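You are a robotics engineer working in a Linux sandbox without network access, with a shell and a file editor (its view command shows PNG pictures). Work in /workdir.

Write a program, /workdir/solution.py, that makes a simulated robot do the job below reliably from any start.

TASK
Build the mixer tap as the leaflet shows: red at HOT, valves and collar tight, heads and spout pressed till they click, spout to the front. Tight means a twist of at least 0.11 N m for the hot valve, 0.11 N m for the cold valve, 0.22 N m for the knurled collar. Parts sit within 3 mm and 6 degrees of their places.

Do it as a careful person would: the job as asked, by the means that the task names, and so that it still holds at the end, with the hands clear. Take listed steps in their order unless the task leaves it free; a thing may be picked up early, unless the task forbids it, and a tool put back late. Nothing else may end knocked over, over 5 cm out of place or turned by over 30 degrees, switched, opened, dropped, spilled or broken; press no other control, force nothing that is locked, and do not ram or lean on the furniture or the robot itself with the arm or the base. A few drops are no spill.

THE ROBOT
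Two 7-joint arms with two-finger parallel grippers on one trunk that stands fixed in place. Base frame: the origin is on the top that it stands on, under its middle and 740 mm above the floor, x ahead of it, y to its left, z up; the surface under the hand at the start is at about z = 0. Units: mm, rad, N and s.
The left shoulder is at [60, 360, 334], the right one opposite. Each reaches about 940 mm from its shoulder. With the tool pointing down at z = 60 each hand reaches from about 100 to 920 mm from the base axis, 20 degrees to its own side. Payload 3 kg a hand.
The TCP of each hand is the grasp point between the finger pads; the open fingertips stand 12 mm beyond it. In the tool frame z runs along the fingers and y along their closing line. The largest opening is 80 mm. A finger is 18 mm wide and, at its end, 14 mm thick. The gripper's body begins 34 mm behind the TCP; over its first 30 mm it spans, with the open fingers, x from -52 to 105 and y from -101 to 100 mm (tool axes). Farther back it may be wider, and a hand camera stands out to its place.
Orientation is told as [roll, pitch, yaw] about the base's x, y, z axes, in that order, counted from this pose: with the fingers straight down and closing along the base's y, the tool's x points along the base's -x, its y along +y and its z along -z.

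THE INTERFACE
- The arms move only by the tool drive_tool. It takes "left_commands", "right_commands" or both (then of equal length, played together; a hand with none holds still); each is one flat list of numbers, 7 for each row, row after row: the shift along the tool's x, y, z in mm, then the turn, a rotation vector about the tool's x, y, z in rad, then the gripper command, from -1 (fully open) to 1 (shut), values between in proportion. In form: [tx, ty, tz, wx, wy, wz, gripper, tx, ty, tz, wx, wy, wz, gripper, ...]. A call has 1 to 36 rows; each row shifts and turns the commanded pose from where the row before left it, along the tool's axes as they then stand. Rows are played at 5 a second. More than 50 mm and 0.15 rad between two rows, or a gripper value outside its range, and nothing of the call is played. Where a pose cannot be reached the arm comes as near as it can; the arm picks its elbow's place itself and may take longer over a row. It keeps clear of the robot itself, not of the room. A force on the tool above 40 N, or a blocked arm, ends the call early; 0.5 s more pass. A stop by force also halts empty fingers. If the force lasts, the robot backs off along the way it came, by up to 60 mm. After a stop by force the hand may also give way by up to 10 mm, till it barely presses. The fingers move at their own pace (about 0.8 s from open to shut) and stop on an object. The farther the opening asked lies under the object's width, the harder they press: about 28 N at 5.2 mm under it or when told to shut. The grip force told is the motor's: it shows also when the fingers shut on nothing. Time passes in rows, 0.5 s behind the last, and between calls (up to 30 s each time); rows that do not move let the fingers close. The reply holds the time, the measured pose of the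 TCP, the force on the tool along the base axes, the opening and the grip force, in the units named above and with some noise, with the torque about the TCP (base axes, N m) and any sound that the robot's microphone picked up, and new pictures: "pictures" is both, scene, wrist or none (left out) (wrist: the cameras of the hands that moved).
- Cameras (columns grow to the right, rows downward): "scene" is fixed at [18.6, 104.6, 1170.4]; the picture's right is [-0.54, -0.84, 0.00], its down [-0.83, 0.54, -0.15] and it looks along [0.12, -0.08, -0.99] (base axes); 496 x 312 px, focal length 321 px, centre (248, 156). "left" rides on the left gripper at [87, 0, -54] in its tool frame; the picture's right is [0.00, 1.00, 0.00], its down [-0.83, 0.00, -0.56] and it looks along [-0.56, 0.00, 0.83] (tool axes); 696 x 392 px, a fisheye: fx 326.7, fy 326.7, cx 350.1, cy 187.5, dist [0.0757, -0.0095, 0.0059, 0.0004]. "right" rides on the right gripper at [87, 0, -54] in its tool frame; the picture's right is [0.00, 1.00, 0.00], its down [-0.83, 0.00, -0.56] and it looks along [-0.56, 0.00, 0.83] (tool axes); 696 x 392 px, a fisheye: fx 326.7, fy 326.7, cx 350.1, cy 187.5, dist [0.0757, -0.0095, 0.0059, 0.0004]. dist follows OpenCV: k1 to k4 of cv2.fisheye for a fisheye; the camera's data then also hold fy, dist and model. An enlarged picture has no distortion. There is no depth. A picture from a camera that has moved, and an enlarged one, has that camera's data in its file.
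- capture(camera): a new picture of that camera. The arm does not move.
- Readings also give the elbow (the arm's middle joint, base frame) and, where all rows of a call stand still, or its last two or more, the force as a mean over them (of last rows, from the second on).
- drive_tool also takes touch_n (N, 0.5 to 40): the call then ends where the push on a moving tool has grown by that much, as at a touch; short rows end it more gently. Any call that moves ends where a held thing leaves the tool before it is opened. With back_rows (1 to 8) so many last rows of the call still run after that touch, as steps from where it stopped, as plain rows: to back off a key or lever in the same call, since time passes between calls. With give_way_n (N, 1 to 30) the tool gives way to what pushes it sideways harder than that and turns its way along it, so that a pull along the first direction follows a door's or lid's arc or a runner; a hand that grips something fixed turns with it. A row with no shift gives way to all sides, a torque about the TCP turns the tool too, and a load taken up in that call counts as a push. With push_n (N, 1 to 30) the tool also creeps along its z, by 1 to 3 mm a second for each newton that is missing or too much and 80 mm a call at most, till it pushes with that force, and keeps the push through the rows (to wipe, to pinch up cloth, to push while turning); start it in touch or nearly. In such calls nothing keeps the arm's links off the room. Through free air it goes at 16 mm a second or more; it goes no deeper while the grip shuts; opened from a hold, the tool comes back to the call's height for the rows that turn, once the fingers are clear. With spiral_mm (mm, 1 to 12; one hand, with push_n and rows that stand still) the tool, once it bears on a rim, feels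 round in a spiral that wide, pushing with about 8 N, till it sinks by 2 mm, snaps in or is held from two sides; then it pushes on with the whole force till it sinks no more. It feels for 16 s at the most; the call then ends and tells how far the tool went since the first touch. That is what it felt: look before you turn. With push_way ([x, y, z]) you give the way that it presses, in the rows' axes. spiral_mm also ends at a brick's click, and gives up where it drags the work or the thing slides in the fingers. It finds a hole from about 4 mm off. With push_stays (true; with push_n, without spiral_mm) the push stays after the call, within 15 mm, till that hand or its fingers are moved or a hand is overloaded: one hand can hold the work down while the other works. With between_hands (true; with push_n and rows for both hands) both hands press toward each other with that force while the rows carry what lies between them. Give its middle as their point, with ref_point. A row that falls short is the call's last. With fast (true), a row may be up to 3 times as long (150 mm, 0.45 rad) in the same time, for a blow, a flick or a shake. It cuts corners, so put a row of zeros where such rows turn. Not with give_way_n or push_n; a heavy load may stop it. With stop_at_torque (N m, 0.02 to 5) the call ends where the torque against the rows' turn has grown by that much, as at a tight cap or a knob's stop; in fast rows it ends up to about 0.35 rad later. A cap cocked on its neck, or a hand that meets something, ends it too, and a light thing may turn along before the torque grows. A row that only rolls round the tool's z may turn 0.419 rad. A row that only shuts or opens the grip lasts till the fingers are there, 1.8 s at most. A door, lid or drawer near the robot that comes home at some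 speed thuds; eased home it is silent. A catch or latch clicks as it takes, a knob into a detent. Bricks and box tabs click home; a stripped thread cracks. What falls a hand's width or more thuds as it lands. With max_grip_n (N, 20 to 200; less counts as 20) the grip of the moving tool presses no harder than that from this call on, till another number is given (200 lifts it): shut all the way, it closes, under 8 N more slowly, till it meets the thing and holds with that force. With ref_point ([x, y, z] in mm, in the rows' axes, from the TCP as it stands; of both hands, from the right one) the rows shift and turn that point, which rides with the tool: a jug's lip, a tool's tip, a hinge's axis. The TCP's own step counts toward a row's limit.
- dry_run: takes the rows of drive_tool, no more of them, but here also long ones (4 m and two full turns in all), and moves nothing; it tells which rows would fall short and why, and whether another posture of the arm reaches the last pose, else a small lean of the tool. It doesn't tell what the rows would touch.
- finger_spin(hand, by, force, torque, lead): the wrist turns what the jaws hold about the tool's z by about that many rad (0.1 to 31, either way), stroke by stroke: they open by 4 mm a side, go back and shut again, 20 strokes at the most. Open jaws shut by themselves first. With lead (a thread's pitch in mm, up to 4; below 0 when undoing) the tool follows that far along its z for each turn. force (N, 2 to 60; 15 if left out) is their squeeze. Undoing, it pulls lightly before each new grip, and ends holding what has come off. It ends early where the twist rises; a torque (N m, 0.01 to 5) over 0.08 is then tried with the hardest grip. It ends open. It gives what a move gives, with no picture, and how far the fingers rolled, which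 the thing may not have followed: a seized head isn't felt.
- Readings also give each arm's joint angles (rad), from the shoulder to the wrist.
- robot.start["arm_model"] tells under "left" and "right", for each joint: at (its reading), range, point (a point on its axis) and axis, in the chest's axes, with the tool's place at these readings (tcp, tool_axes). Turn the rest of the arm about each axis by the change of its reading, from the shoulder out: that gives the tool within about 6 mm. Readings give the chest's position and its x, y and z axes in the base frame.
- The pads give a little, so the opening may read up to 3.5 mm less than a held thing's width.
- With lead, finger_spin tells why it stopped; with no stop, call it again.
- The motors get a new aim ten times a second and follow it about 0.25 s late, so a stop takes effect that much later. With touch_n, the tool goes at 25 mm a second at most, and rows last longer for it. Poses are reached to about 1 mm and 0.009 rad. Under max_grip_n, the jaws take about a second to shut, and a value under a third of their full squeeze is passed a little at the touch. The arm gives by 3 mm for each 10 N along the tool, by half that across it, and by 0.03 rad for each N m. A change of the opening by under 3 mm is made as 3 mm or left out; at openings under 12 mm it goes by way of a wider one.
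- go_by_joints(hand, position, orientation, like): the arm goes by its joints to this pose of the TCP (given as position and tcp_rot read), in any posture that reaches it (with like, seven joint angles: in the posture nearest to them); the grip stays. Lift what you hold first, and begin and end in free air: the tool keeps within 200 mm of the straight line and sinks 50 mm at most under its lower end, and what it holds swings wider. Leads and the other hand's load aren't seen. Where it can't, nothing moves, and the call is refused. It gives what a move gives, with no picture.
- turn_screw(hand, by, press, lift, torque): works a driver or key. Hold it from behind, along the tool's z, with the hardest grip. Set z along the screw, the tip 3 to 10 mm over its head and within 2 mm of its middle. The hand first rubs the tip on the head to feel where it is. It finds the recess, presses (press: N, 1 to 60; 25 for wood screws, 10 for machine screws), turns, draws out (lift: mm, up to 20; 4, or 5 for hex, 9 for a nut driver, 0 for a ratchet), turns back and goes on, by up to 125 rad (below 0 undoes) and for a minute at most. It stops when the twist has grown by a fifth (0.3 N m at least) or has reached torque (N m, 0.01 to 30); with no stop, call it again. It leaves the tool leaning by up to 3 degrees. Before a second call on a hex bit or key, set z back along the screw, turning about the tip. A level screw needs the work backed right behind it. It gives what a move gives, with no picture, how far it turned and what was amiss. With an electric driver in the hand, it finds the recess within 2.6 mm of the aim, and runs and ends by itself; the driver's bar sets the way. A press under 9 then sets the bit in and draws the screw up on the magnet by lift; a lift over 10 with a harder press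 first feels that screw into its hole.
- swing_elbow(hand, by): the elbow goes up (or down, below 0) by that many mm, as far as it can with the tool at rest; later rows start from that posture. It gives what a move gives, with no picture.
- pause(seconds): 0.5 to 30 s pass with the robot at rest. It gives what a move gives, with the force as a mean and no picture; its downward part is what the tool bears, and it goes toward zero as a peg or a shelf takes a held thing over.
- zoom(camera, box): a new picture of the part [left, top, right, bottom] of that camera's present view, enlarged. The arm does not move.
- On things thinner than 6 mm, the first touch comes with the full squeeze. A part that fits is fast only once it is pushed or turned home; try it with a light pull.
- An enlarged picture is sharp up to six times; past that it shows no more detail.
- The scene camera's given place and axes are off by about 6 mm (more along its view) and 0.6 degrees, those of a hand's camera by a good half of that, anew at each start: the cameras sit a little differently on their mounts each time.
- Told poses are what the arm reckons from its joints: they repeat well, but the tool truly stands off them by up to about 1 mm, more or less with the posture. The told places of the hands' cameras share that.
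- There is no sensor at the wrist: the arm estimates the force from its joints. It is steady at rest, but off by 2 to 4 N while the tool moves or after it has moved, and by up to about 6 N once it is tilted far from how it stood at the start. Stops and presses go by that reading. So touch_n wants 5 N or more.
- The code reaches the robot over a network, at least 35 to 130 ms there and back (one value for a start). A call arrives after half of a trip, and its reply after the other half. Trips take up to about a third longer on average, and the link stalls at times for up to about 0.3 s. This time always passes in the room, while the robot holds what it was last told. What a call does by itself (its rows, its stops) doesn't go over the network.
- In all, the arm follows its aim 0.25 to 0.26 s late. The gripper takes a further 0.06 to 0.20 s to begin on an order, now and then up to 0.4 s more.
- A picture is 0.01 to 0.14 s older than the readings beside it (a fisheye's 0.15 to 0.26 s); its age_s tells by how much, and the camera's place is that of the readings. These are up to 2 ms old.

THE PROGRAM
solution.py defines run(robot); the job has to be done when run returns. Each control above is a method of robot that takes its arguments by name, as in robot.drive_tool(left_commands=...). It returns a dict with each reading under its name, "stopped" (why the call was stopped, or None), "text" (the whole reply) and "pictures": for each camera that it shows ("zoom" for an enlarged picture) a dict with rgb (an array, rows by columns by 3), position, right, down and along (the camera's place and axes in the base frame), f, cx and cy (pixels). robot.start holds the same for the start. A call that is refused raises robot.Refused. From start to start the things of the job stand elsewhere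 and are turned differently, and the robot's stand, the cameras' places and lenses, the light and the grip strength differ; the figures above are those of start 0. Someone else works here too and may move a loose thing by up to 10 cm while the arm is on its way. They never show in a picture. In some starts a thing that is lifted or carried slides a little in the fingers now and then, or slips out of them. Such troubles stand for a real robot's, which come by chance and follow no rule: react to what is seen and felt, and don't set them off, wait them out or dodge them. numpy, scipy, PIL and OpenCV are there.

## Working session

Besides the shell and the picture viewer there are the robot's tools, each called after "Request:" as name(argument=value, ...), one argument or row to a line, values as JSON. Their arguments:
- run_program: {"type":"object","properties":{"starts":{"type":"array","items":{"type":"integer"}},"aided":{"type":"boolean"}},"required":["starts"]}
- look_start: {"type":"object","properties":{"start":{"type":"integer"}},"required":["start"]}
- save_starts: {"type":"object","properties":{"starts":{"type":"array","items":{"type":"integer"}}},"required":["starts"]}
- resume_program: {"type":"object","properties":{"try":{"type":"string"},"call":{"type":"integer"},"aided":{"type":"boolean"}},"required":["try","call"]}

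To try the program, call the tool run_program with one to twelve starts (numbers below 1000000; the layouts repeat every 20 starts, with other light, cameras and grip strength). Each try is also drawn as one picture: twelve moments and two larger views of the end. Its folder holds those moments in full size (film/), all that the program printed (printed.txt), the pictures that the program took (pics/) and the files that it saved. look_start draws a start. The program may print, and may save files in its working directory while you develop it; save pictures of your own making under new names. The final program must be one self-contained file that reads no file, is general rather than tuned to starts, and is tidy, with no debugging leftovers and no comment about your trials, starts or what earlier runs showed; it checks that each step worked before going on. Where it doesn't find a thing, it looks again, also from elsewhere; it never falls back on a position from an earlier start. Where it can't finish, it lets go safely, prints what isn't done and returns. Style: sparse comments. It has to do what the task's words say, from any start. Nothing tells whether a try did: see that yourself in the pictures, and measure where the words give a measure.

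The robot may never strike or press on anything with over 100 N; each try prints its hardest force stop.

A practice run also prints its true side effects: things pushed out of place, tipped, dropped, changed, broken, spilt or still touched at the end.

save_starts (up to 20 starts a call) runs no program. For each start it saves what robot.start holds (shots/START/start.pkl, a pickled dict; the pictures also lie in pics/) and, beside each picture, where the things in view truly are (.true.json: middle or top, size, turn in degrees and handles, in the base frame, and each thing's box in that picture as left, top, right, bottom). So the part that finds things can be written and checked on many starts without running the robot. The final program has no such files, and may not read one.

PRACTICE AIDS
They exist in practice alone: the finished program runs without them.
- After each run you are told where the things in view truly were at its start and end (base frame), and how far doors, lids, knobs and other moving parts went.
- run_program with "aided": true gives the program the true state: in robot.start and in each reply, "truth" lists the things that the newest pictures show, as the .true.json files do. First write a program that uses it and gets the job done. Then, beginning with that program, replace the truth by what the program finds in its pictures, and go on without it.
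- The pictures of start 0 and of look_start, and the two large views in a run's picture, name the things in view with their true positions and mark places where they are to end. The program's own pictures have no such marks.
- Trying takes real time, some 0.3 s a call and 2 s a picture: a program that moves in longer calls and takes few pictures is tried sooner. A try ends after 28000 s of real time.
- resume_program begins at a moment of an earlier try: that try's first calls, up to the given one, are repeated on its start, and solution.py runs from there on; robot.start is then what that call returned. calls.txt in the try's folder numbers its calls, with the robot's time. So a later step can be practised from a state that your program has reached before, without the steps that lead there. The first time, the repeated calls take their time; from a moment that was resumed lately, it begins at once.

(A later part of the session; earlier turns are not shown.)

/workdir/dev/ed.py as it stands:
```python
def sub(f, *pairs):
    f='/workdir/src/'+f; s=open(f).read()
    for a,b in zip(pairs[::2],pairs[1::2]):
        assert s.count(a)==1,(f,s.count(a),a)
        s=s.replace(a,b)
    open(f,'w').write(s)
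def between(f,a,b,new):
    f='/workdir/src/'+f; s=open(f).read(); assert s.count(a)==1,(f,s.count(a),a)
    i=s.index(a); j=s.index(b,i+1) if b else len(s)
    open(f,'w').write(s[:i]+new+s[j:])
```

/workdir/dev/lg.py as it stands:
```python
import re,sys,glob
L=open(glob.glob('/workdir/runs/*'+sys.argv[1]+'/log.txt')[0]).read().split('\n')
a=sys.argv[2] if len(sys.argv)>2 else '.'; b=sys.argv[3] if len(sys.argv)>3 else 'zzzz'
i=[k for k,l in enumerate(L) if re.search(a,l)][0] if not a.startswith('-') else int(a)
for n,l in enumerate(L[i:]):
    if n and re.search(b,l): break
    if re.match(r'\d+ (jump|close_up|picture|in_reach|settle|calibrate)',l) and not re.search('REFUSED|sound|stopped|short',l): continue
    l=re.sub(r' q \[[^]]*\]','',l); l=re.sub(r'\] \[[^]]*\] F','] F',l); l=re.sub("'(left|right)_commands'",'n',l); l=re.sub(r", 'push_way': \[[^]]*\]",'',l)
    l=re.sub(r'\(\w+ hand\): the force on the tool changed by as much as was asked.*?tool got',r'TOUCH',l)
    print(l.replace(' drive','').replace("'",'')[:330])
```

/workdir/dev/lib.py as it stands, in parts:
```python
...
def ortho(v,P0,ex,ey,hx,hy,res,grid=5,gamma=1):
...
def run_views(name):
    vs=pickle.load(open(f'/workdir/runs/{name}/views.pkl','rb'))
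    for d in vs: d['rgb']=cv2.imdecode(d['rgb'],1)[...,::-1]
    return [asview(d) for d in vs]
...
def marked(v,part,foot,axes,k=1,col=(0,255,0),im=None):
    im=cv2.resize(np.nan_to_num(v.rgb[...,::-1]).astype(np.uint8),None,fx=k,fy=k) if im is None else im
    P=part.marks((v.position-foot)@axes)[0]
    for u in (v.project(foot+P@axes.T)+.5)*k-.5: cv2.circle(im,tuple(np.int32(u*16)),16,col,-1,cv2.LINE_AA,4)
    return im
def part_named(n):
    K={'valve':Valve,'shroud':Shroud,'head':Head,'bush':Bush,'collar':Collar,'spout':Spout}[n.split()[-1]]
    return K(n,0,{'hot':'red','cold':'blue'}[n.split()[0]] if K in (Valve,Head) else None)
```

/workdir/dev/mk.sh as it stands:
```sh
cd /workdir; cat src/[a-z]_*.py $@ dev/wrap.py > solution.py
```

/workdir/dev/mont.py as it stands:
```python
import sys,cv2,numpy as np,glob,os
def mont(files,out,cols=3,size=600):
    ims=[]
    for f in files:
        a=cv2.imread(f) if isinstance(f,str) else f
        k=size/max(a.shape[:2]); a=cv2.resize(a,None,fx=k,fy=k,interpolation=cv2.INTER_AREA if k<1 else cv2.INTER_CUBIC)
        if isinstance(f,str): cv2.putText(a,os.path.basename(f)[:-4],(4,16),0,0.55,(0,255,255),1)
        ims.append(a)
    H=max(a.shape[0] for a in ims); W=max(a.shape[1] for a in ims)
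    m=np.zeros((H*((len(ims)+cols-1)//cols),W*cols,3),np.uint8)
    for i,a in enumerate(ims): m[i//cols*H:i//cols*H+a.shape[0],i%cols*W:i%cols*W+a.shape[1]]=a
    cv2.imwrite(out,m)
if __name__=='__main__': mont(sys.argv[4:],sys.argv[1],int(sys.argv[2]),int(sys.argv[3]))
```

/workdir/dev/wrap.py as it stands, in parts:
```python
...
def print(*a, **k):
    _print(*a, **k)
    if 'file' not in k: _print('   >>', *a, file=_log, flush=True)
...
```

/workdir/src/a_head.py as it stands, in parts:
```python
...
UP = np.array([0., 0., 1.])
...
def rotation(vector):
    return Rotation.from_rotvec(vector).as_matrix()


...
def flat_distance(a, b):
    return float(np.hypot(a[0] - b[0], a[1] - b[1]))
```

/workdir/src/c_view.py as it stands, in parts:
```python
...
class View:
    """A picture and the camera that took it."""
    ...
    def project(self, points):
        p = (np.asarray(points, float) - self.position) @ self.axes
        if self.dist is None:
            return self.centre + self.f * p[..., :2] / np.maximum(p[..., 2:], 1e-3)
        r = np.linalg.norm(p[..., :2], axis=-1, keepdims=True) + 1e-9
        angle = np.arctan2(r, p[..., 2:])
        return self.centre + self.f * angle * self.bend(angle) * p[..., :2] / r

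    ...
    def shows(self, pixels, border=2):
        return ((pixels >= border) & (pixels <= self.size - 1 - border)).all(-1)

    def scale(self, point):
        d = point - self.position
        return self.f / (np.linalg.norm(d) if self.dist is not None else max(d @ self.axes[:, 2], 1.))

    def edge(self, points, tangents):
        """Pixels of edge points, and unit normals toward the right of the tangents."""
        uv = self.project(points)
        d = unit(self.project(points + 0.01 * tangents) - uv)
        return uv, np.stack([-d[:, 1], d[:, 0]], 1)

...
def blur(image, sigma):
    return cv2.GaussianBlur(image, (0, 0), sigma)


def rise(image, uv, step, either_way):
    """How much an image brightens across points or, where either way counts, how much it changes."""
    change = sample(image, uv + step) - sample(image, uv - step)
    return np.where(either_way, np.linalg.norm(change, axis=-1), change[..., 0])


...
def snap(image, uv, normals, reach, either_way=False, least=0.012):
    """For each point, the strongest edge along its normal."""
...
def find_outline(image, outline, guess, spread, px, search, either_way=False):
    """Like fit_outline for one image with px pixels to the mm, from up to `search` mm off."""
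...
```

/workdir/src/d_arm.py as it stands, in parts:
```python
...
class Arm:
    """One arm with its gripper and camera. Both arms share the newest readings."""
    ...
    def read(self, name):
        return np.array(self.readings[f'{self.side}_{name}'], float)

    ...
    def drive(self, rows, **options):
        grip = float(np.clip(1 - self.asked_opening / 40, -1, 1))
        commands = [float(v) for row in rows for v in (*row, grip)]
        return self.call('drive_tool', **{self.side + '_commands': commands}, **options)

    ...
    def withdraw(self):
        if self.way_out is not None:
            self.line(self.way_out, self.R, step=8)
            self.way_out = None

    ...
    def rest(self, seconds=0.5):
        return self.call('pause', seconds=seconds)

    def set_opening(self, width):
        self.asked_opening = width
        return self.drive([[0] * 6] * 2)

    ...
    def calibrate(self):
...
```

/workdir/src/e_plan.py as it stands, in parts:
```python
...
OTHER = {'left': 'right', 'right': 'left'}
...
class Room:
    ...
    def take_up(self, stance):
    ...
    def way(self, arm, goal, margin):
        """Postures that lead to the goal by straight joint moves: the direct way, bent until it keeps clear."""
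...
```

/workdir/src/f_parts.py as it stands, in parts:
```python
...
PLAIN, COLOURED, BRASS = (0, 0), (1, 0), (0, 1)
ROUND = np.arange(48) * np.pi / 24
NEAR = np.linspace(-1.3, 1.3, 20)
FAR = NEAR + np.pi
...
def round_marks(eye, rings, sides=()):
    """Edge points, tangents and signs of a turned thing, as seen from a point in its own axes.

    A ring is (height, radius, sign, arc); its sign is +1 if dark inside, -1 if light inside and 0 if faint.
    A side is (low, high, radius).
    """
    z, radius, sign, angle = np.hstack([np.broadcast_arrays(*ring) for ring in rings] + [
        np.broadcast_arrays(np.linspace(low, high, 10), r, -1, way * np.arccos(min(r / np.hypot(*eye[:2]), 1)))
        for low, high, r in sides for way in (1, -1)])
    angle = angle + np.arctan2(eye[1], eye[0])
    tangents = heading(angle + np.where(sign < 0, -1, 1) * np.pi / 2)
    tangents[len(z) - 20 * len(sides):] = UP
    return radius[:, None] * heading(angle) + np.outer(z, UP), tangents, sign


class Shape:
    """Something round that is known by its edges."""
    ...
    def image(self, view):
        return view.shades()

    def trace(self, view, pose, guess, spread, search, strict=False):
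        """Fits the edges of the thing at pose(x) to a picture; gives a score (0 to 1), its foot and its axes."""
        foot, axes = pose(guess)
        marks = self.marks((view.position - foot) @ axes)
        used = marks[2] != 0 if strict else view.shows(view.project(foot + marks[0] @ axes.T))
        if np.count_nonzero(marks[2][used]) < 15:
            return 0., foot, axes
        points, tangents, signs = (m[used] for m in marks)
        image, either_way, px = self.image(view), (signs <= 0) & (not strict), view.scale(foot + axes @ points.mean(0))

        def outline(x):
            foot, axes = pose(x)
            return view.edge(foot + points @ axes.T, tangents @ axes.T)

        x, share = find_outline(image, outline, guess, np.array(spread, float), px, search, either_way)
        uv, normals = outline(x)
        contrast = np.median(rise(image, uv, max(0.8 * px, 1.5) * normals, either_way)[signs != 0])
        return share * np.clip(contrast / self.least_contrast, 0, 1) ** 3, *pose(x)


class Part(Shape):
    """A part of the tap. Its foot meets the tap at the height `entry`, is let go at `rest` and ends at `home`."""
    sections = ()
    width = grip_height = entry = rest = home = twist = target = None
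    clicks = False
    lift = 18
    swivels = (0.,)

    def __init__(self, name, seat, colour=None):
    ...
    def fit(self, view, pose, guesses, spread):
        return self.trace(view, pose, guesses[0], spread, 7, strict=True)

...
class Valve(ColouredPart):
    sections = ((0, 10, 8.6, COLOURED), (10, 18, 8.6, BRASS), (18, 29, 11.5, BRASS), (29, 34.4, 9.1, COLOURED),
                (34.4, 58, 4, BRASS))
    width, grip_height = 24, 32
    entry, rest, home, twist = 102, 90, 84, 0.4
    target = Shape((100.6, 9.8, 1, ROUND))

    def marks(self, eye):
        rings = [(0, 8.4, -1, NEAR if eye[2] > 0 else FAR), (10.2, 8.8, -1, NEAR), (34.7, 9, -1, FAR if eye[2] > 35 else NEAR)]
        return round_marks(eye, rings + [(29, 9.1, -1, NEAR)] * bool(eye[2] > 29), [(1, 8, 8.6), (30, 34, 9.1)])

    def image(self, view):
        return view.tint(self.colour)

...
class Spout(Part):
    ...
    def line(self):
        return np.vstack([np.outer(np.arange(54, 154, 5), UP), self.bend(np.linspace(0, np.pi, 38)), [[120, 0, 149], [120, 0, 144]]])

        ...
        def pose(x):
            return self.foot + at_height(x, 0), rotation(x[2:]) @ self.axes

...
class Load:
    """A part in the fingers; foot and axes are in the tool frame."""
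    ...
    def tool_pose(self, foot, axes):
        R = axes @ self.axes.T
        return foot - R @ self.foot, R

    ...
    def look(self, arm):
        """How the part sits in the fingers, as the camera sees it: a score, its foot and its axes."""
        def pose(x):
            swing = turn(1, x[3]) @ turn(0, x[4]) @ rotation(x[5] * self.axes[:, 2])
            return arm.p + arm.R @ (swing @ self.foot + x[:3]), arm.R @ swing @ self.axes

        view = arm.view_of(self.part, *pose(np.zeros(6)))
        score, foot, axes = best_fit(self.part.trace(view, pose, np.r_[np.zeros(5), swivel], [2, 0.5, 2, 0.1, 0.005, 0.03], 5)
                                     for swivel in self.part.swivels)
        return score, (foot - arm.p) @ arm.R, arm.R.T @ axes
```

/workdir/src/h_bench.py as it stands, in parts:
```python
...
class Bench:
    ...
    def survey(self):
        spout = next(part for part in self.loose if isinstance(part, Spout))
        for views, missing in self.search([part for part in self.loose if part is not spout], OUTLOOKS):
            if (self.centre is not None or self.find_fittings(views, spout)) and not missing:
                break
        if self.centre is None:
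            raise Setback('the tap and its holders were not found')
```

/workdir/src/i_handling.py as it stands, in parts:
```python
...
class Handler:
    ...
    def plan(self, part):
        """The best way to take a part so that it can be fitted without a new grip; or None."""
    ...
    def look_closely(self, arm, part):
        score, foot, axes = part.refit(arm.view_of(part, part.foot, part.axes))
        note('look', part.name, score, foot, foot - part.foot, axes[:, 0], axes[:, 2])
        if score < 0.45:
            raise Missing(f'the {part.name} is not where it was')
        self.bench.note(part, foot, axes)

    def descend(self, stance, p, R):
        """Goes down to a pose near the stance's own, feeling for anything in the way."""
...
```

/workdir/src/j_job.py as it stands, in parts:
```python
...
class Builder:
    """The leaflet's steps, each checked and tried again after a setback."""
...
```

View /workdir/tmp/a.png

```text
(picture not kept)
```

```bash
cd /workdir/dev && cat > holds.py <<'E'
from lib import *
def holds(word,runs):
    out=[]
    for d in sorted(sum((glob.glob(f'/workdir/runs/{a}*/views.pkl') for a in runs),[])):
        run=d.split('/')[-2]
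        for v in run_views(run):
            if 'look' in v.who and v.load and word in v.load[0] and v.truth:
                part=part_named(v.load[0]); L=Load.__new__(Load); L.part=part; _,L.foot,L.axes=v.load
                c=v.tool_p+v.tool_R@(L.foot+L.axes[:,2]*part.height/2)
                T=v.truth; T=T['things'] if isinstance(T,dict) else T
                t=min((t for t in T if t['name'].split()[-1]==part.name.split()[-1]),key=lambda t:np.linalg.norm(t['centre']-c),default=None)
                if t: out.append((run,v,L,(t['centre']-v.tool_p)@v.tool_R,t))
    return out
class A:
    def __init__(s,v): s.p,s.R,s.v,s.opening=v.tool_p,v.tool_R,v,v.opening
    def view_of(s,*a): return s.v
E
cat > x7.py <<'E'
from holds import *
H=[h for h in holds('valve',['025']) if h[1].opening>15]
def marks(d,eye):
    rings=[(d[0],d[1],-1,NEAR if eye[2]>0 else FAR),(d[2],d[3],-1,NEAR),(d[4],d[5],-1,FAR if eye[2]>35 else NEAR)]
    return round_marks(eye,rings+[(d[6],d[7],-1,NEAR)]*bool(eye[2]>29),[(1,8,d[3]),(30,34,d[7])])
d=np.array([0,8.4,10.2,8.8,34.7,9,29,9.1])
for it in range(3):
    Valve.marks=lambda s,eye: marks(d,eye); obs=[]
    for run,v,L,c,t in H:
        s,f,a=L.look(A(v))
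        if s<.45: continue
        f,a=v.tool_p+v.tool_R@f,v.tool_R@a; eye=(v.position-f)@a; P,Tn,_=marks(d,eye); uv,n=v.edge(f+P@a.T,Tn@a.T)
        found,ok=snap(blur(L.part.image(v),1.3),uv,n,5,True,0.05); obs.append((v,f,a,eye,found[ok],n[ok],ok,np.array(t['centre'])))
    print(len(obs),'err',np.mean([(o[1]+29*o[2][:,2]-o[7])@o[0].tool_R for o in obs],0),np.std([(o[1]+29*o[2][:,2]-o[7])@o[0].tool_R for o in obs],0))
    def res(x):
        r=[]
        for k,(v,f,a,eye,found,n,ok,c) in enumerate(obs):
            y=x[8+4*k:12+4*k]; a2=rotation(y[3]*v.tool_R[:,1])@a; m=f+29*a[:,2]+y[:3]
            r+=[((v.project(m+(marks(x[:8],eye)[0][ok]-29*UP)@a2.T)-found)*n).sum(1)*.3,(m-c)*1.5,[y[3]*40]]
        return np.concatenate(r+[(x[:8]-d)*.3])
    d=least_squares(res,np.r_[d,np.zeros(4*len(obs))],loss='soft_l1',f_scale=.5,max_nfev=12).x[:8]; print(d)
E
python x7.py
```

```text
41 err [ 1.17  0.03 -1.45] [1.19 0.43 0.84]
[ 0.39  8.77 10.81  8.89 35.65  9.14 29.84  9.26]
41 err [0.09 0.01 0.08] [0.84 0.39 0.69]
[ 0.29  8.81 10.82  8.9  35.64  9.18 29.79  9.21]
41 err [0.09 0.02 0.11] [0.81 0.41 0.69]
[ 0.22  8.81 10.85  8.91 35.64  9.21 29.83  9.2 ]
```

```bash
cd /workdir/dev && python - <<'E'
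from ed import *
sub('f_parts.py','''    sections = ((0, 10, 8.6, COLOURED), (10, 18, 8.6, BRASS), (18, 29, 11.5, BRASS), (29, 34.4, 9.1, COLOURED),
                (34.4, 58, 4, BRASS))''','''    sections = ((0, 10.8, 8.8, COLOURED), (10.8, 18.5, 8.8, BRASS), (18.5, 29.8, 11.5, BRASS), (29.8, 35.5, 9.2, COLOURED),
                (35.5, 58, 4, BRASS))''',
'''        rings = [(0, 8.4, -1, NEAR if eye[2] > 0 else FAR), (10.2, 8.8, -1, NEAR), (34.7, 9, -1, FAR if eye[2] > 35 else NEAR)]
        return round_marks(eye, rings + [(29, 9.1, -1, NEAR)] * bool(eye[2] > 29), [(1, 8, 8.6), (30, 34, 9.1)])''',
'''        rings = [(0.2, 8.8, -1, NEAR if eye[2] > 0 else FAR), (10.8, 8.9, -1, NEAR), (35.6, 9.2, -1, FAR if eye[2] > 36 else NEAR)]
        return round_marks(eye, rings + [(29.8, 9.2, -1, NEAR)] * bool(eye[2] > 30), [(1, 8, 8.9), (30, 34, 9.2)])''')
E
python t_look.py valve 025 | tail -1
cat > t_hold.py <<'E'
from holds import *
ims=[]; E=[]; S=[]
for run,v,L,c,t in holds(sys.argv[1],sys.argv[2:]):
    s,f,a=L.look(A(v)); h=L.part.height/2; e=f+a[:,2]*h-c; S.append(s)
    tilt=np.degrees(np.arccos(np.clip((v.tool_R@a)[2,2],-1,1)))
    if s>.35: E.append([*e,tilt-t['tilt']])
    if s<.55 or np.linalg.norm(e)>1.8 or abs(tilt-t['tilt'])>4 or np.linalg.norm(L.foot+L.axes[:,2]*h-c)>4:
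        print(run,v.call,round(float(s),2),'fit err',e.round(1),'nominal err',(L.foot+L.axes[:,2]*h-c).round(1),'tilt',round(tilt),t['tilt'])
        ims.append(marked(v,L.part,v.tool_p+v.tool_R@f,v.tool_R@a))
print(sys.argv[1],len(S),'median',np.median(S).round(2),'err',np.mean(E,0),np.std(E,0))
if ims: mont(ims[:12],'/workdir/tmp/a.png',6,280)
E
for w in valve shroud head bush collar; do python t_hold.py $w 02[0-5] | tail -9; done
```

```text
26 worst off [(1.0, '025_start11', 114), (1.0, '025_start9', 231), (1.2, '025_start7', 62), (2.0, '025_start4', 201)]
025_start11 140 0.09 fit err [ -9.2   1.3 -17.8] nominal err [ -0.6   0.2 -17.7] tilt 2 0
025_start2 291 0.66 fit err [-0.9  0.3  1.7] nominal err [-0.4  0.2 -0.4] tilt 93 90
025_start2 297 0.72 fit err [-1.1  0.8  2. ] nominal err [ 0.4  0.5 -0.2] tilt 0 5
025_start3 125 0.57 fit err [ 1.3  0.3 -0.5] nominal err [ 3.4  0.3 -2.2] tilt 1 0
025_start3 136 0.67 fit err [ 1.3  0.  -0.6] nominal err [ 4.2  0.  -4.6] tilt 1 1
025_start3 149 0.59 fit err [ 0.7 -0.3 -0.7] nominal err [ 4.  -0.3 -4.4] tilt 2 2
025_start9 103 0.69 fit err [-0.4 -0.  -0.2] nominal err [ 1.1  0.1 -4.9] tilt 1 2
025_start9 245 0.7 fit err [ 0.1  0.9 -0.1] nominal err [ 1.7  0.9 -2.4] tilt 0 5
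valve 60 median 0.7 err [ 0.11 -0.    0.08  1.12] [0.86 0.37 0.72 2.19]
025_start10 461 0.01 fit err [-1.9 -0.2 -4.2] nominal err [0.4 0.1 0.1] tilt 9 0
025_start10 465 0.0 fit err [-6.3  2.1  1.2] nominal err [-0.2  0.5  0.5] tilt 2 0
025_start12 368 0.43 fit err [0.1 0.3 0.2] nominal err [-0.3  0.3  0.4] tilt 1 0
025_start2 428 0.01 fit err [ 1.3  0.8 -0.3] nominal err [0.3 0.9 0.6] tilt 2 0
025_start2 432 0.0 fit err [ 1.2 -0.2  0.1] nominal err [ 0.4 -0.2  0.8] tilt 1 0
025_start2 453 0.08 fit err [ 0.2  0.1 -0.2] nominal err [-0.1 -0.1 -0.1] tilt 0 0
025_start2 457 0.06 fit err [ 1.  -0.4 -0.3] nominal err [ 0.4 -0.6  0. ] tilt 1 0
025_start4 352 0.0 fit err [ 1.2 -0.1 -1.2] nominal err [ 0.2  0.  -0.2] tilt 2 0
shroud 34 median 0.95 err [0.52 0.05 0.09 0.25] [0.39 0.36 0.5  0.15]
021_start17 458 0.7 fit err [-1.5 -0.3  1.7] nominal err [-1.1 -0.2  1. ] tilt 2 0
head 32 median 0.75 err [-0.36 -0.06 -0.05  0.56] [0.48 0.44 0.67 0.55]
025_start0 587 0.47 fit err [-1.9 -0.1  2.6] nominal err [1.1 0.4 0.7] tilt 2 6
bush 15 median 0.85 err [-0.18 -0.11  0.13 -0.1 ] [0.56 0.3  0.72 1.04]
020_start17 554 0.16 fit err [0.2 3.3 5.9] nominal err [ 0.5 -0.5  0.6] tilt 7 0
021_start17 575 0.28 fit err [5.7 1.8 2.7] nominal err [1.2 0.2 0. ] tilt 0 0
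collar 10 median 0.68 err [-0.46 -0.28  0.55  0.28] [0.44 0.49 0.4  0.13]
```

View /workdir/tmp/a.png

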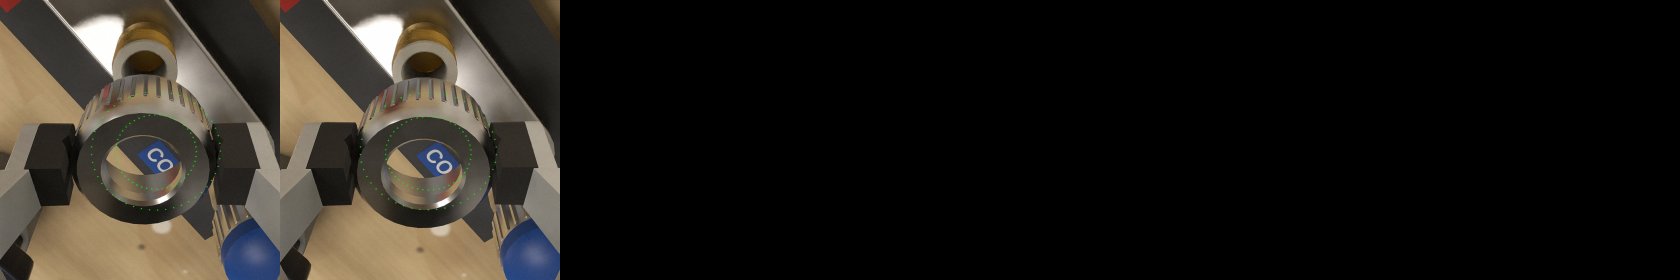

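```bash
cd /workdir/dev && python - <<'E'
from ed import *
between('f_parts.py','    def trace(self, view','class Part(Shape)','''    def trace(self, view, pose, guess, spread, search, sure=(DARK,)):
        """Fits the edges of the thing at pose(x) to a picture; gives a score (0 to 1), its foot and its axes.

        Edges of the kinds in `sure` have to show the right way round; the others count either way.
        """
        foot, axes = pose(guess)
        marks = self.marks((view.position - foot) @ axes)
        used = marks[2] != FAINT if LIGHT in sure else view.shows(view.project(foot + marks[0] @ axes.T))
        if np.count_nonzero(marks[2][used] != FAINT) < 15:
            return 0., foot, axes
        points, tangents, kinds = (m[used] for m in marks)
        image, either_way, px = self.image(view), ~np.isin(kinds, sure), view.scale(foot + axes @ points.mean(0))

        def outline(x):
            foot, axes = pose(x)
            return view.edge(foot + points @ axes.T, tangents @ axes.T)

        x, share = find_outline(image, outline, guess, np.array(spread, float), px, search, either_way)
        uv, normals = outline(x)
        contrast = np.median(rise(image, uv, max(0.8 * px, 1.5) * normals, either_way)[kinds != FAINT])
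        return share * np.clip(contrast / (self.least_contrast if sure else Shape.least_contrast), 0, 1) ** 3, *pose(x)


''')
import re
f='/workdir/src/f_parts.py'; s=open(f).read()
s=re.sub(r'(\(\d[\d.]*, \d[\d.]*), (-1|0|1), (NEAR|FAR|ROUND)',lambda m:f"{m[1]}, { {'-1':'LIGHT','0':'FAINT','1':'DARK'}[m[2]] }, {m[3]}",s)
open(f,'w').write(s)
sub('f_parts.py','''ROUND = np.arange''','''DARK, FAINT, LIGHT = 1, 0, -1
ROUND = np.arange''','strict=True','sure=(DARK, LIGHT)',
'''Edge points, tangents and signs of''','''Edge points, tangents and kinds of''',
'''    A ring is (height, radius, sign, arc); its sign is +1 if dark inside, -1 if light inside and 0 if faint.
    A side is (low, high, radius).''','''    A ring is (height, radius, kind, arc); its kind tells how the inside looks. A side is (low, high, radius).''',
'z, radius, sign, angle','z, radius, kind, angle','r, -1, way *','r, LIGHT, way *','np.where(sign < 0, -1, 1)','np.where(kind == LIGHT, -1, 1)','tangents, sign\n','tangents, kind\n',
'''[2, 0.5, 2, 0.1, 0.005, 0.03], 5)''','''[2, 0.5, 2, 0.1, 0.02, 0.03], 6, ())''')
E
for w in valve shroud head bush collar; do python t_hold.py $w 02[0-5] | tail -7; done
```

```text
025_start3 125 0.56 fit err [ 1.2  0.3 -0.4] nominal err [ 3.4  0.3 -2.2] tilt 1 0
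025_start3 136 0.66 fit err [ 1.4  0.  -0.7] nominal err [ 4.2  0.  -4.6] tilt 1 1
025_start3 149 0.5 fit err [ 1.4 -0.3 -1.4] nominal err [ 4.  -0.3 -4.4] tilt 2 2
025_start7 205 0.77 fit err [ 1.6  0.4 -0.7] nominal err [ 1.5  0.3 -1.8] tilt 3 1
025_start9 103 0.68 fit err [-0.4 -0.  -0.2] nominal err [ 1.1  0.1 -4.9] tilt 1 2
025_start9 245 0.72 fit err [ 0.2  1.  -0.2] nominal err [ 1.7  0.9 -2.4] tilt 0 5
valve 60 median 0.69 err [0.07 0.   0.09 1.05] [0.78 0.38 0.69 2.  ]
shroud 34 median 0.97 err [ 0.61  0.11 -0.02  0.38] [0.38 0.38 0.48 0.22]
021_start17 458 0.68 fit err [-1.3 -0.5  1.6] nominal err [-1.1 -0.2  1. ] tilt 2 0
head 32 median 0.74 err [-0.34 -0.06 -0.05  0.64] [0.52 0.45 0.69 0.57]
025_start0 587 0.46 fit err [ 0.6 -0.6  1.2] nominal err [1.1 0.4 0.7] tilt 2 6
bush 15 median 0.83 err [ 0.02 -0.15 -0.   -0.08] [0.34 0.32 0.41 1.05]
collar 10 median 0.86 err [-0.42 -0.25  0.55  0.29] [0.44 0.48 0.38 0.15]
```

```bash
cd /workdir/dev; grep -h '# aim' ../runs/025_*/log.txt | cut -c9-60 | awk '{printf "%s | ", $0; if (NR%3==0) print ""}' | sed 's/  */ /g; s/ 0\. *\]/]/g'; echo; python lg.py 025_start2 '===== spout' '^749' | cut -c1-230
```

```text
 0.46 [275.43 10.73] [ 1.43 -1.27] | 0.42 [273.43 191.46] [-0.57 -0.54] | 0.87 [274.86 100.06] [ 0.86 -1.94] | 
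 0.87 [274.65 99.89] [ 0.65 -2.11] | 0.65 [274.38 110.25] [ 0.38 -1.75] | 0.69 [274.55 110.41] [0.17 0.16] | 
 0.69 [274.76 110.29] [ 0.21 -0.12] | 0.71 [275.01 -9.83] [1.01 0.17] | 0.58 [ 274.98 -189.5] [-0.03 0.33] | 
 0.54 [274.77 -99.82] [-0.23 -0.16] | 0.71 [275.35 -99.57] [0.58 0.25] | 0.73 [275.04 -90.54] [ 1.04 -2.54] | 
 0.77 [274.85 -89.93] [-0.19 0.6] | 0.75 [275.29 190.44] [1.29 0.44] | 0.71 [275.22 10.22] [-0.07 -0.22] | 
 0.71 [275.37 -89.66] [1.37 0.34] | 0.44 [273.32 91.38] [-2.05 1.05] | 0.85 [275.15 0.26] [-0.22 -0.07] | 
 0.8 [274.9 0.81] [-0.25 0.55] | 0.46 [274.24 289.95] [ 0.24 -0.05] | 0.44 [274.77 290.07] [0.77 0.07] | 
 0.44 [274.85 290.41] [0.85 0.41] | 0.71 [274.88 10.57] [-1.12 0.57] | 0.6 [273.82 190.27] [-1.06 -0.3] | 
 0.6 [273.65 190.32] [-0.17 0.05] | 0.75 [274.78 100.62] [0.51 0.17] | 0.67 [275.27 100.33] [ 0.49 -0.29] | 
 0.65 [274.7 189.8] [ 0.7 -0.2] | 0.6 [274.19 189.47] [ 0.19 -0.53] | 0.73 [274.87 9.86] [0.67 0.39] | 
 0.67 [275.45 109.55] [ 1.45 -0.45] | 0.62 [275.03 289.74] [-0.42 0.2] | 
   # ===== spout -0.2
728 set_opening<take<fetch r  1123.2 [66.9, -691.7, 739.1] F [-1.4, -0.9, -1.2] Tz 0.03 w 45.4
   # look spout 0.9 [ 380.93 -250.29    3.  ] [ 2.93 -0.29  0.  ] [-1.    0.   -0.04] [-0.04  0.    1.  ]
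737 line<reach<descend r  1140.2 [424.6, -154.3, 195.1] F [-1.6, -1.0, 1.0] Tz 0.1 w 45.4
739 line<descend<take r {n: 24, touch_n: 10} 1145.5 [373.9, -249.9, 149.4] F [-0.1, -0.5, -0.8] Tz 0.07 w 45.4
742 set_opening<take<fetch r  1148.3 [375.3, -249.5, 148.5] F [1.5, -0.7, -0.6] Tz 0.12 w 22.0
743 line<reach<take r  1149.4 [374.9, -251.5, 149.4] F [1.4, -4.1, 1.0] Tz 0.1 w 22.0 stopped in row 3 (right hand): the force on the tool passed its limit at 45 N (the readings are from after the stop); the commanded pose is now 
   # SETBACK the right hand was held up
745 line<withdraw<back_off r  1152.4 [381.3, -243.3, 150.7] F [-1.6, -1.6, -4.5] Tz 0.03 w 21.8 stopped in row 5 (right hand): the force on the tool passed its limit at 49 N (the readings are from after the stop); the commanded po
746 jump<travel<take_up go_by r  1153.4 [381.4, -238.5, 154.0] F [-1.4, -4.8, -0.8] Tz -0.14 w 21.7 stopped (right hand): the force on the tool passed its limit at 46 N (the readings are from after the stop); the commanded pose is
   # SETBACK the right arm was stopped on its way
748 jump<travel<take_up go_by r  1155.9 [382.4, -230.4, 159.0] F [-1.7, -0.9, -0.5] Tz -0.02 w 0.0 stopped (right hand): the force on the tool passed its limit at 54 N (the readings are from after the stop); the commanded pose is 
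   # SETBACK the spout slipped out of the fingers
   >> Stopped: the spout slipped out of the fingers. Not fitted: spout.
```

```bash
cd /workdir && sed -n '/^739 /,/^743 /p' runs/025_start2/log.txt | cut -c1-150; cat > tmp/exp.py <<'E'

def run(robot):
    robot.start['pictures'] = {'right': None}
    arm = Arm(robot, 'right', dict(robot.start)); arm.asked_opening = 0
    def show(t, r): print(t, arm.p, arm.read('tcp_rot'), arm.read('contact_force'), arm.read('torque'), arm.opening, bool(r['stopped']))
    show('start', arm.rest())
    for k in range(10):
        r = arm.drive([[*(1.5 * UP @ arm.R), 0, 0, 0]] + [[0] * 6] * 2); show(k, r)
        if r['stopped']: break
E
sh dev/mk.sh tmp/exp.py
```

```text
739 line<descend<take drive r {'right_commands': 24, 'touch_n': 10} 1145.5 [373.9, -249.9, 149.4] [-0.047, 0.675, 1.014] F [-0.1, -0.5, -0.8] Tz 0.07 
740 settle<descend<take drive r  1146.3 [374.8, -249.6, 149.5] [-0.045, 0.676, 1.014] F [-0.3, -0.6, -1.0] Tz 0.1 w 45.4 q [ 1.28  0.06 -0.77  2.55 -0
741 settle<descend<take drive r  1147.0 [374.9, -249.9, 148.4] [-0.045, 0.676, 1.014] F [-0.5, -0.8, -0.8] Tz 0.08 w 45.4 q [ 1.28  0.06 -0.77  2.55 -
742 set_opening<take<fetch drive r  1148.3 [375.3, -249.5, 148.5] [-0.053, 0.682, 1.01] F [1.5, -0.7, -0.6] Tz 0.12 w 22.0 q [ 1.28  0.07 -0.77  2.54 
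743 line<reach<take drive r  1149.4 [374.9, -251.5, 149.4] [-0.038, 0.686, 1.014] F [1.4, -4.1, 1.0] Tz 0.1 w 22.0 q [ 1.27  0.06 -0.76  2.54 -0.34  1
```

Request:
resume_program(
  try="025_start2",
  call=742,
  aided=true,
)

```text
start 2: the program ran to its end; ended at 1161 s after 11 calls; force stops 0; side effects: mx spout is still touched; picture: runs/029_start2/film.png
truly, at the start (base frame, mm): valve shroud middle [112.0, 108.0, 22.0], turned 117.0 degrees; valve shroud middle [384.0, 203.0, 22.0], turned -145.0 degrees; spout bush middle [148.0, 224.0, 13.0], turned -162.0 degrees; hot valve middle [442.0, 341.0, 11.0], turned 73.0 degrees; hot tap head middle [400.0, -371.0, 16.0], turned -119.0 degrees; cold valve middle [315.0, 263.0, 33.0], turned -90.0 degrees; cold tap head middle [289.0, -351.0, 16.0], turned -76.0 degrees; knurled collar middle [131.0, -226.0, 10.0], turned -77.0 degrees; swan neck spout middle [317.0, -250.0, 115.0], turned -90.0 degrees; leaflet middle [594.0, 8.0, 133.0], turned -71.0 degrees
truly, at the end (base frame, mm): valve shroud middle [276.0, -90.0, 104.0], turned 56.0 degrees; valve shroud middle [275.0, 91.0, 104.0], turned 44.0 degrees; spout bush middle [275.0, -1.0, 103.0], turned -118.0 degrees; hot valve middle [275.0, 90.0, 113.0], turned -141.0 degrees; hot tap head middle [275.0, 90.0, 143.0], turned -148.0 degrees; cold valve middle [275.0, -90.0, 113.0], turned 128.0 degrees; cold tap head middle [275.0, -90.0, 143.0], turned 129.0 degrees; knurled collar middle [275.0, 0.0, 109.0], turned -127.0 degrees; swan neck spout middle [216.0, 1.0, 295.0], turned -90.0 degrees; leaflet middle [594.0, 8.0, 133.0], turned -71.0 degrees
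start [274.9   0.6 313. ] [-0.    0.7   1.04] [-0.6 -1.  -5.1] [-0.14  0.05 -0.01] 22.0 False
0 [274.9   0.5 314.2] [-0.    0.7   1.04] [-1.1 -1.4 -5.3] [-0.11  0.08  0.03] 22.0 False
1 [274.8   0.5 315.5] [-0.    0.7   1.04] [-1.1 -1.6 -5.8] [-0.17  0.13 -0.04] 22.0 False
2 [274.9   1.4 317. ] [-0.    0.7   1.04] [-1.1 -1.7 -5.8] [-0.13  0.14 -0.1 ] 22.0 False
3 [274.9   1.1 318.3] [-0.    0.7   1.04] [-1.2 -2.  -5.6] [-0.11  0.18 -0.19] 22.0 False
4 [274.8   0.9 320.3] [-0.    0.7   1.04] [-1.5 -1.9 -5.2] [-0.13  0.23 -0.13] 22.0 False
5 [274.8   0.8 321.6] [-0.    0.7   1.04] [-1.  -1.8 -5.5] [-0.16  0.26 -0.15] 22.0 False
6 [274.6   0.7 323.2] [-0.    0.7   1.04] [-1.4 -1.6 -5.7] [-0.2   0.19 -0.1 ] 22.0 False
7 [274.8   0.5 324.4] [-0.    0.7   1.04] [-1.2 -1.6 -5. ] [-0.07  0.21 -0.03] 22.0 False
8 [274.8   0.4 325.8] [-0.    0.7   1.04] [-1.1 -1.6 -5.1] [-0.12  0.27  0.01] 22.0 False
9 [274.6   0.4 327.3] [-0.    0.7   1.04] [-1.  -1.3 -5.3] [-0.18  0.27  0.  ] 22.0 False
```

```bash
cd /workdir && tail -22 runs/025_start2/calls.txt | cut -c1-110; tail -8 runs/025_start2/log.txt | cut -c1-130
```

```text
723 1128.1 s go_by_joints
724 1130.2 s go_by_joints
725 1132.6 s go_by_joints
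726 1134.7 s go_by_joints
727 1137.8 s go_by_joints
728 1138.8 s pause
729 1138.9 s capture
730 1140.2 s drive_tool
731 1140.2 s dry_run
732 1145.5 s drive_tool
733 1146.3 s drive_tool
734 1147.0 s drive_tool
735 1148.3 s drive_tool
736 1149.4 s drive_tool
737 1151.0 s pause
738 1152.4 s drive_tool
739 1153.4 s go_by_joints
740 1154.9 s pause
741 1155.9 s go_by_joints
742 1157.1 s drive_tool
743 1159.0 s go_by_joints
744 1161.0 s go_by_joints
   # SETBACK the right arm was stopped on its way
748 jump<travel<take_up go_by r  1155.9 [382.4, -230.4, 159.0] [-0.059, 0.701, 0.974] F [-1.7, -0.9, -0.5] Tz -0.02 w 0.0 q [ 1.26
   # SETBACK the spout slipped out of the fingers
   >> Stopped: the spout slipped out of the fingers. Not fitted: spout.
749 set_opening<back_off<finish drive r  1157.1 [382.4, -230.4, 159.0] [-0.059, 0.701, 0.974] F [-1.7, -1.0, -0.4] Tz -0.02 w 14.0
750 jump<travel<park go_by r  1159.0 [488.7, -204.4, 485.1] [-0.076, 0.115, 0.923] F [-1.8, -1.0, -0.4] Tz 0.02 w 14.0 q [ 0.81 -0
751 jump<travel<park go_by r  1161.0 [391.6, -360.1, 738.8] [-0.101, -0.1, 0.803] F [-0.4, 0.9, -0.4] Tz -0.06 w 14.0 q [ 0.01 -0.
   # cpu 56.97
```

```bash
cd /workdir && sed -i 's/s.n += 1; _print(head, .REFUSED./_print(head, "REFUSED"/' dev/wrap.py && grep -c '"REFUSED"' dev/wrap.py; ls runs/025_start2/*.pkl | tail -3; head -3 runs/029_start2/calls.txt; tail -32 runs/029_start2/calls.txt | tr '\n' ';'
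```

```text
1
runs/025_start2/state_594.pkl
runs/025_start2/state_727.pkl
runs/025_start2/views.pkl
1 1.0 s drive_tool
2 1.0 s zoom
3 1.1 s zoom
722 1114.7 s go_by_joints;723 1117.2 s go_by_joints;724 1119.2 s go_by_joints;725 1120.8 s go_by_joints;726 1123.7 s go_by_joints;727 1126.1 s go_by_joints;728 1127.2 s pause;729 1127.2 s capture;730 1128.5 s drive_tool;731 1128.5 s dry_run;732 1133.9 s drive_tool;733 1134.8 s drive_tool;734 1135.5 s drive_tool;735 1136.8 s drive_tool;736 1139.0 s drive_tool;737 1140.5 s pause;738 1144.0 s drive_tool;739 1145.7 s go_by_joints;740 1147.3 s pause;741 1148.0 s go_by_joints;742 1149.0 s drive_tool;743 1150.0 s pause;744 1151.2 s drive_tool;745 1152.3 s drive_tool;746 1153.4 s drive_tool;747 1154.6 s drive_tool;748 1155.7 s drive_tool;749 1156.8 s drive_tool;750 1158.0 s drive_tool;751 1159.1 s drive_tool;752 1160.3 s drive_tool;753 1161.4 s drive_tool;
```

```bash
cd /workdir && cat > tmp/exp.py <<'E'

def _test(self):
    for arm in self.arms: arm.calibrate()
    self.bench.survey(); part = self.stages[-1][0]; H = self.hands; hole = part.foot.copy(); rng = np.random.default_rng(int(self.robot.start['left_position'][0]))
    out = {0: [], 1: [], 2: []}
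    stance = H.plan(part).pick; arm = stance.arm; hold = Load(part, stance.p, stance.R)
    arm.set_opening(stance.opening); self.room.take_up(stance)
    for k in range(12):
        H.look_closely(arm, part)
        p, R = hold.tool_pose(part.foot, part.axes); p = p + rng.normal(0, 1, 3) * [1, 1, 0]; R = rotation(rng.normal(0, .012, 3)) @ R
        H.descend(stance, p, R); arm.set_opening(0); L = Load(part, arm.p, arm.R); p0, R0 = arm.p, arm.R; f0 = arm.read('contact_force')
        if k % 3 == 0: r = arm.line(p0 + 18 * UP, R0, step=6)
        if k % 3 == 1: r = arm.line(p0 + 18 * part.axes[:, 2], R0, step=2)
        if k % 3 == 2: r = arm.line(p0 + 18 * part.axes[:, 2], R0, step=2, give_way_n=2)
        arm.rest(); out[k % 3].append(('STOP' if r['stopped'] else '') + '%.0f/%.0f/%.0f' % (arm.p[2] - p0[2], flat_distance(arm.p, p0), (arm.read('contact_force') - f0)[2]))
        arm.line(p0, R0, step=3, touch_n=8); arm.set_opening(stance.opening); arm.withdraw()
    for k, v in out.items(): print(k, *v)
    self.undone = []
Builder.build = _test
E
sh dev/mk.sh tmp/exp.py
```

```text
(no output)
```

Request:
run_program(
  starts=[2,10,17,19],
  aided=true,
)

```text
start 2: the program ran to its end; ended at 353 s after 277 calls; force stops 0; side effects: none; picture: runs/030_start2/film.png
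truly, at the start (base frame, mm): valve shroud middle [112.0, 108.0, 22.0], turned 117.0 degrees; valve shroud middle [384.0, 203.0, 22.0], turned -145.0 degrees; spout bush middle [148.0, 224.0, 13.0], turned -162.0 degrees; hot valve middle [442.0, 341.0, 11.0], turned 73.0 degrees; hot tap head middle [400.0, -371.0, 16.0], turned -119.0 degrees; cold valve middle [315.0, 263.0, 33.0], turned -90.0 degrees; cold tap head middle [289.0, -351.0, 16.0], turned -76.0 degrees; knurled collar middle [131.0, -226.0, 10.0], turned -77.0 degrees; swan neck spout middle [317.0, -250.0, 115.0], turned -90.0 degrees; leaflet middle [594.0, 8.0, 133.0], turned -71.0 degrees
truly, at the end (base frame, mm): valve shroud middle [112.0, 108.0, 22.0], turned 117.0 degrees; valve shroud middle [384.0, 203.0, 22.0], turned -145.0 degrees; spout bush middle [148.0, 224.0, 13.0], turned -162.0 degrees; hot valve middle [442.0, 341.0, 11.0], turned 73.0 degrees; hot tap head middle [400.0, -371.0, 16.0], turned -119.0 degrees; cold valve middle [315.0, 263.0, 33.0], turned -90.0 degrees; cold tap head middle [289.0, -351.0, 16.0], turned -76.0 degrees; knurled collar middle [131.0, -226.0, 10.0], turned -77.0 degrees; swan neck spout middle [317.0, -245.0, 115.0], turned -94.0 degrees
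0 18/1/-5 19/0/-4 19/1/-3 18/1/-5
1 18/1/-3 17/1/-5 18/1/-4 17/2/-3
2 18/1/-3 17/2/-4 19/1/-3 18/1/-3

start 10: the program ran to its end; ended at 359 s after 292 calls; force stops 1, the hardest at 42 N; side effects: none; picture: runs/030_start10/film.png
truly, at the start (base frame, mm): valve shroud middle [220.0, 111.0, 22.0], turned 141.0 degrees; valve shroud middle [135.0, 174.0, 22.0], turned 104.0 degrees; hot valve middle [315.0, 218.0, 33.0], turned -90.0 degrees; hot tap head middle [395.0, -475.0, 16.0], turned -170.0 degrees; cold valve middle [300.0, 100.0, 11.0], turned 53.0 degrees; cold tap head middle [279.0, -442.0, 16.0], turned -69.0 degrees; knurled collar middle [85.0, -204.0, 10.0], turned -58.0 degrees; swan neck spout middle [317.0, -350.0, 115.0], turned -90.0 degrees; leaflet middle [565.0, -156.0, 133.0], turned -76.0 degrees
truly, at the end (base frame, mm): valve shroud middle [220.0, 111.0, 22.0], turned 141.0 degrees; valve shroud middle [135.0, 174.0, 22.0], turned 104.0 degrees; spout bush middle [190.0, 245.0, 13.0], turned 91.0 degrees; hot valve middle [315.0, 218.0, 33.0], turned -90.0 degrees; hot tap head middle [395.0, -475.0, 16.0], turned -170.0 degrees; cold valve middle [300.0, 100.0, 11.0], turned 53.0 degrees; cold tap head middle [279.0, -442.0, 16.0], turned -69.0 degrees; knurled collar middle [85.0, -204.0, 10.0], turned -58.0 degrees; swan neck spout middle [317.0, -342.0, 114.0], turned -96.0 degrees
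0 17/0/-4 17/1/-2 17/0/-4 18/1/-3
1 17/1/-3 STOP2/2/-1 16/1/-4 18/0/-3
2 18/1/-3 18/1/-3 18/1/-4 18/1/-4

start 17: the program ran to its end; ended at 351 s after 242 calls; force stops 3, the hardest at 47 N; side effects: none; picture: runs/030_start17/film.png
truly, at the start (base frame, mm): valve shroud middle [321.0, -5.0, 22.0], turned -171.0 degrees; valve shroud middle [320.0, 128.0, 22.0], turned 175.0 degrees; spout bush middle [8.0, 195.0, 13.0], turned 42.0 degrees; hot valve middle [265.0, 368.0, 33.0], turned -90.0 degrees; hot tap head middle [267.0, -295.0, 16.0], turned -71.0 degrees; cold valve middle [265.0, 313.0, 33.0], turned -90.0 degrees; cold tap head middle [92.0, -167.0, 16.0], turned -67.0 degrees; knurled collar middle [163.0, -175.0, 10.0], turned -90.0 degrees; swan neck spout middle [267.0, -200.0, 115.0], turned -90.0 degrees; leaflet middle [534.0, -19.0, 133.0], turned -79.0 degrees; thread tape reel middle [690.0, -460.0, 8.0], turned -90.0 degrees
truly, at the end (base frame, mm): valve shroud middle [321.0, -5.0, 22.0], turned -171.0 degrees; valve shroud middle [320.0, 128.0, 22.0], turned 175.0 degrees; spout bush middle [8.0, 195.0, 13.0], turned 42.0 degrees; hot valve middle [265.0, 368.0, 33.0], turned -90.0 degrees; hot tap head middle [267.0, -295.0, 16.0], turned -71.0 degrees; cold valve middle [265.0, 313.0, 33.0], turned -90.0 degrees; cold tap head middle [92.0, -167.0, 16.0], turned -67.0 degrees; knurled collar middle [163.0, -175.0, 10.0], turned -90.0 degrees; swan neck spout middle [267.0, -192.0, 115.0], turned -101.0 degrees
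0 STOP2/3/0 18/0/-4 STOP2/0/7 STOP2/1/2
1 18/1/-2 17/2/-2 18/2/-3 17/2/-3
2 18/2/-4 17/4/-5 17/1/-4 18/1/-3

start 19: the program ran to its end; ended at 363 s after 283 calls; force stops 0; side effects: none; picture: runs/030_start19/film.png
truly, at the start (base frame, mm): valve shroud middle [185.0, 260.0, 22.0], turned 35.0 degrees; valve shroud middle [167.0, -41.0, 22.0], turned -151.0 degrees; spout bush middle [115.0, 176.0, 13.0], turned 140.0 degrees; hot valve middle [233.0, 332.0, 11.0], turned -76.0 degrees; hot tap head middle [347.0, -390.0, 16.0], turned -51.0 degrees; cold valve middle [315.0, 263.0, 33.0], turned -90.0 degrees; cold tap head middle [246.0, -321.0, 16.0], turned -58.0 degrees; knurled collar middle [208.0, -252.0, 10.0], turned -87.0 degrees; swan neck spout middle [317.0, -250.0, 115.0], turned -90.0 degrees; leaflet middle [562.0, -32.0, 133.0], turned -101.0 degrees; thread tape reel middle [740.0, -510.0, 8.0], turned -90.0 degrees
truly, at the end (base frame, mm): valve shroud middle [185.0, 260.0, 22.0], turned 35.0 degrees; valve shroud middle [167.0, -41.0, 22.0], turned -151.0 degrees; spout bush middle [115.0, 176.0, 13.0], turned 140.0 degrees; hot valve middle [233.0, 332.0, 11.0], turned -76.0 degrees; hot tap head middle [347.0, -390.0, 16.0], turned -51.0 degrees; cold valve middle [315.0, 263.0, 33.0], turned -90.0 degrees; cold tap head middle [246.0, -321.0, 16.0], turned -58.0 degrees; knurled collar middle [208.0, -252.0, 10.0], turned -87.0 degrees; swan neck spout middle [317.0, -241.0, 114.0], turned -101.0 degrees
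0 18/0/-2 18/1/-1 17/0/-4 18/1/-2
1 18/1/-4 17/1/-0 18/1/-3 18/3/-4
2 18/1/-4 18/1/-4 17/2/-2 17/2/-1
```

```bash
cd /workdir/dev && python - <<'E'
from lib import *
ims=[]
for run,tap in (('030_start2',[275,0,0]),('030_start17',[225,50,0])):
    v=[v for v in run_views(run) if 'look_closely' in v.who][0]; print(v.position)
    ims.append(ortho(v,np.add(tap,[65,0,30]),[0,1,0],[0,0,1],190,50,0.4,20,0.6))
for i,tap in ((0,[275,100,0]),(8,[275,-200,0])):
    s=pickle.load(open(f'/workdir/shots/{i}/start.pkl','rb'))['pictures']
    for k in OTHER:
        p=s[k]; v=View(p,np.array(p['position']),np.stack([p['right'],p['down'],p['along']],1)); print(v.position)
        if abs(v.position[1]-tap[1])<300: ims.append(ortho(v,np.add(tap,[65,0,30]),[0,1,0],[0,0,1],190,50,0.4,20,0.6))
cv2.imwrite('/workdir/tmp/a.png',np.vstack(ims[:3]))
E
```

```text
[ 400.35 -179.36  294.51]
[ 354.15 -130.62  289.82]
[567.7 210.7 443.5]
[ 443.9 -388.8  419.7]
[396.5 -42.7 471.5]
[ 279.1 -567.5  484.2]
```

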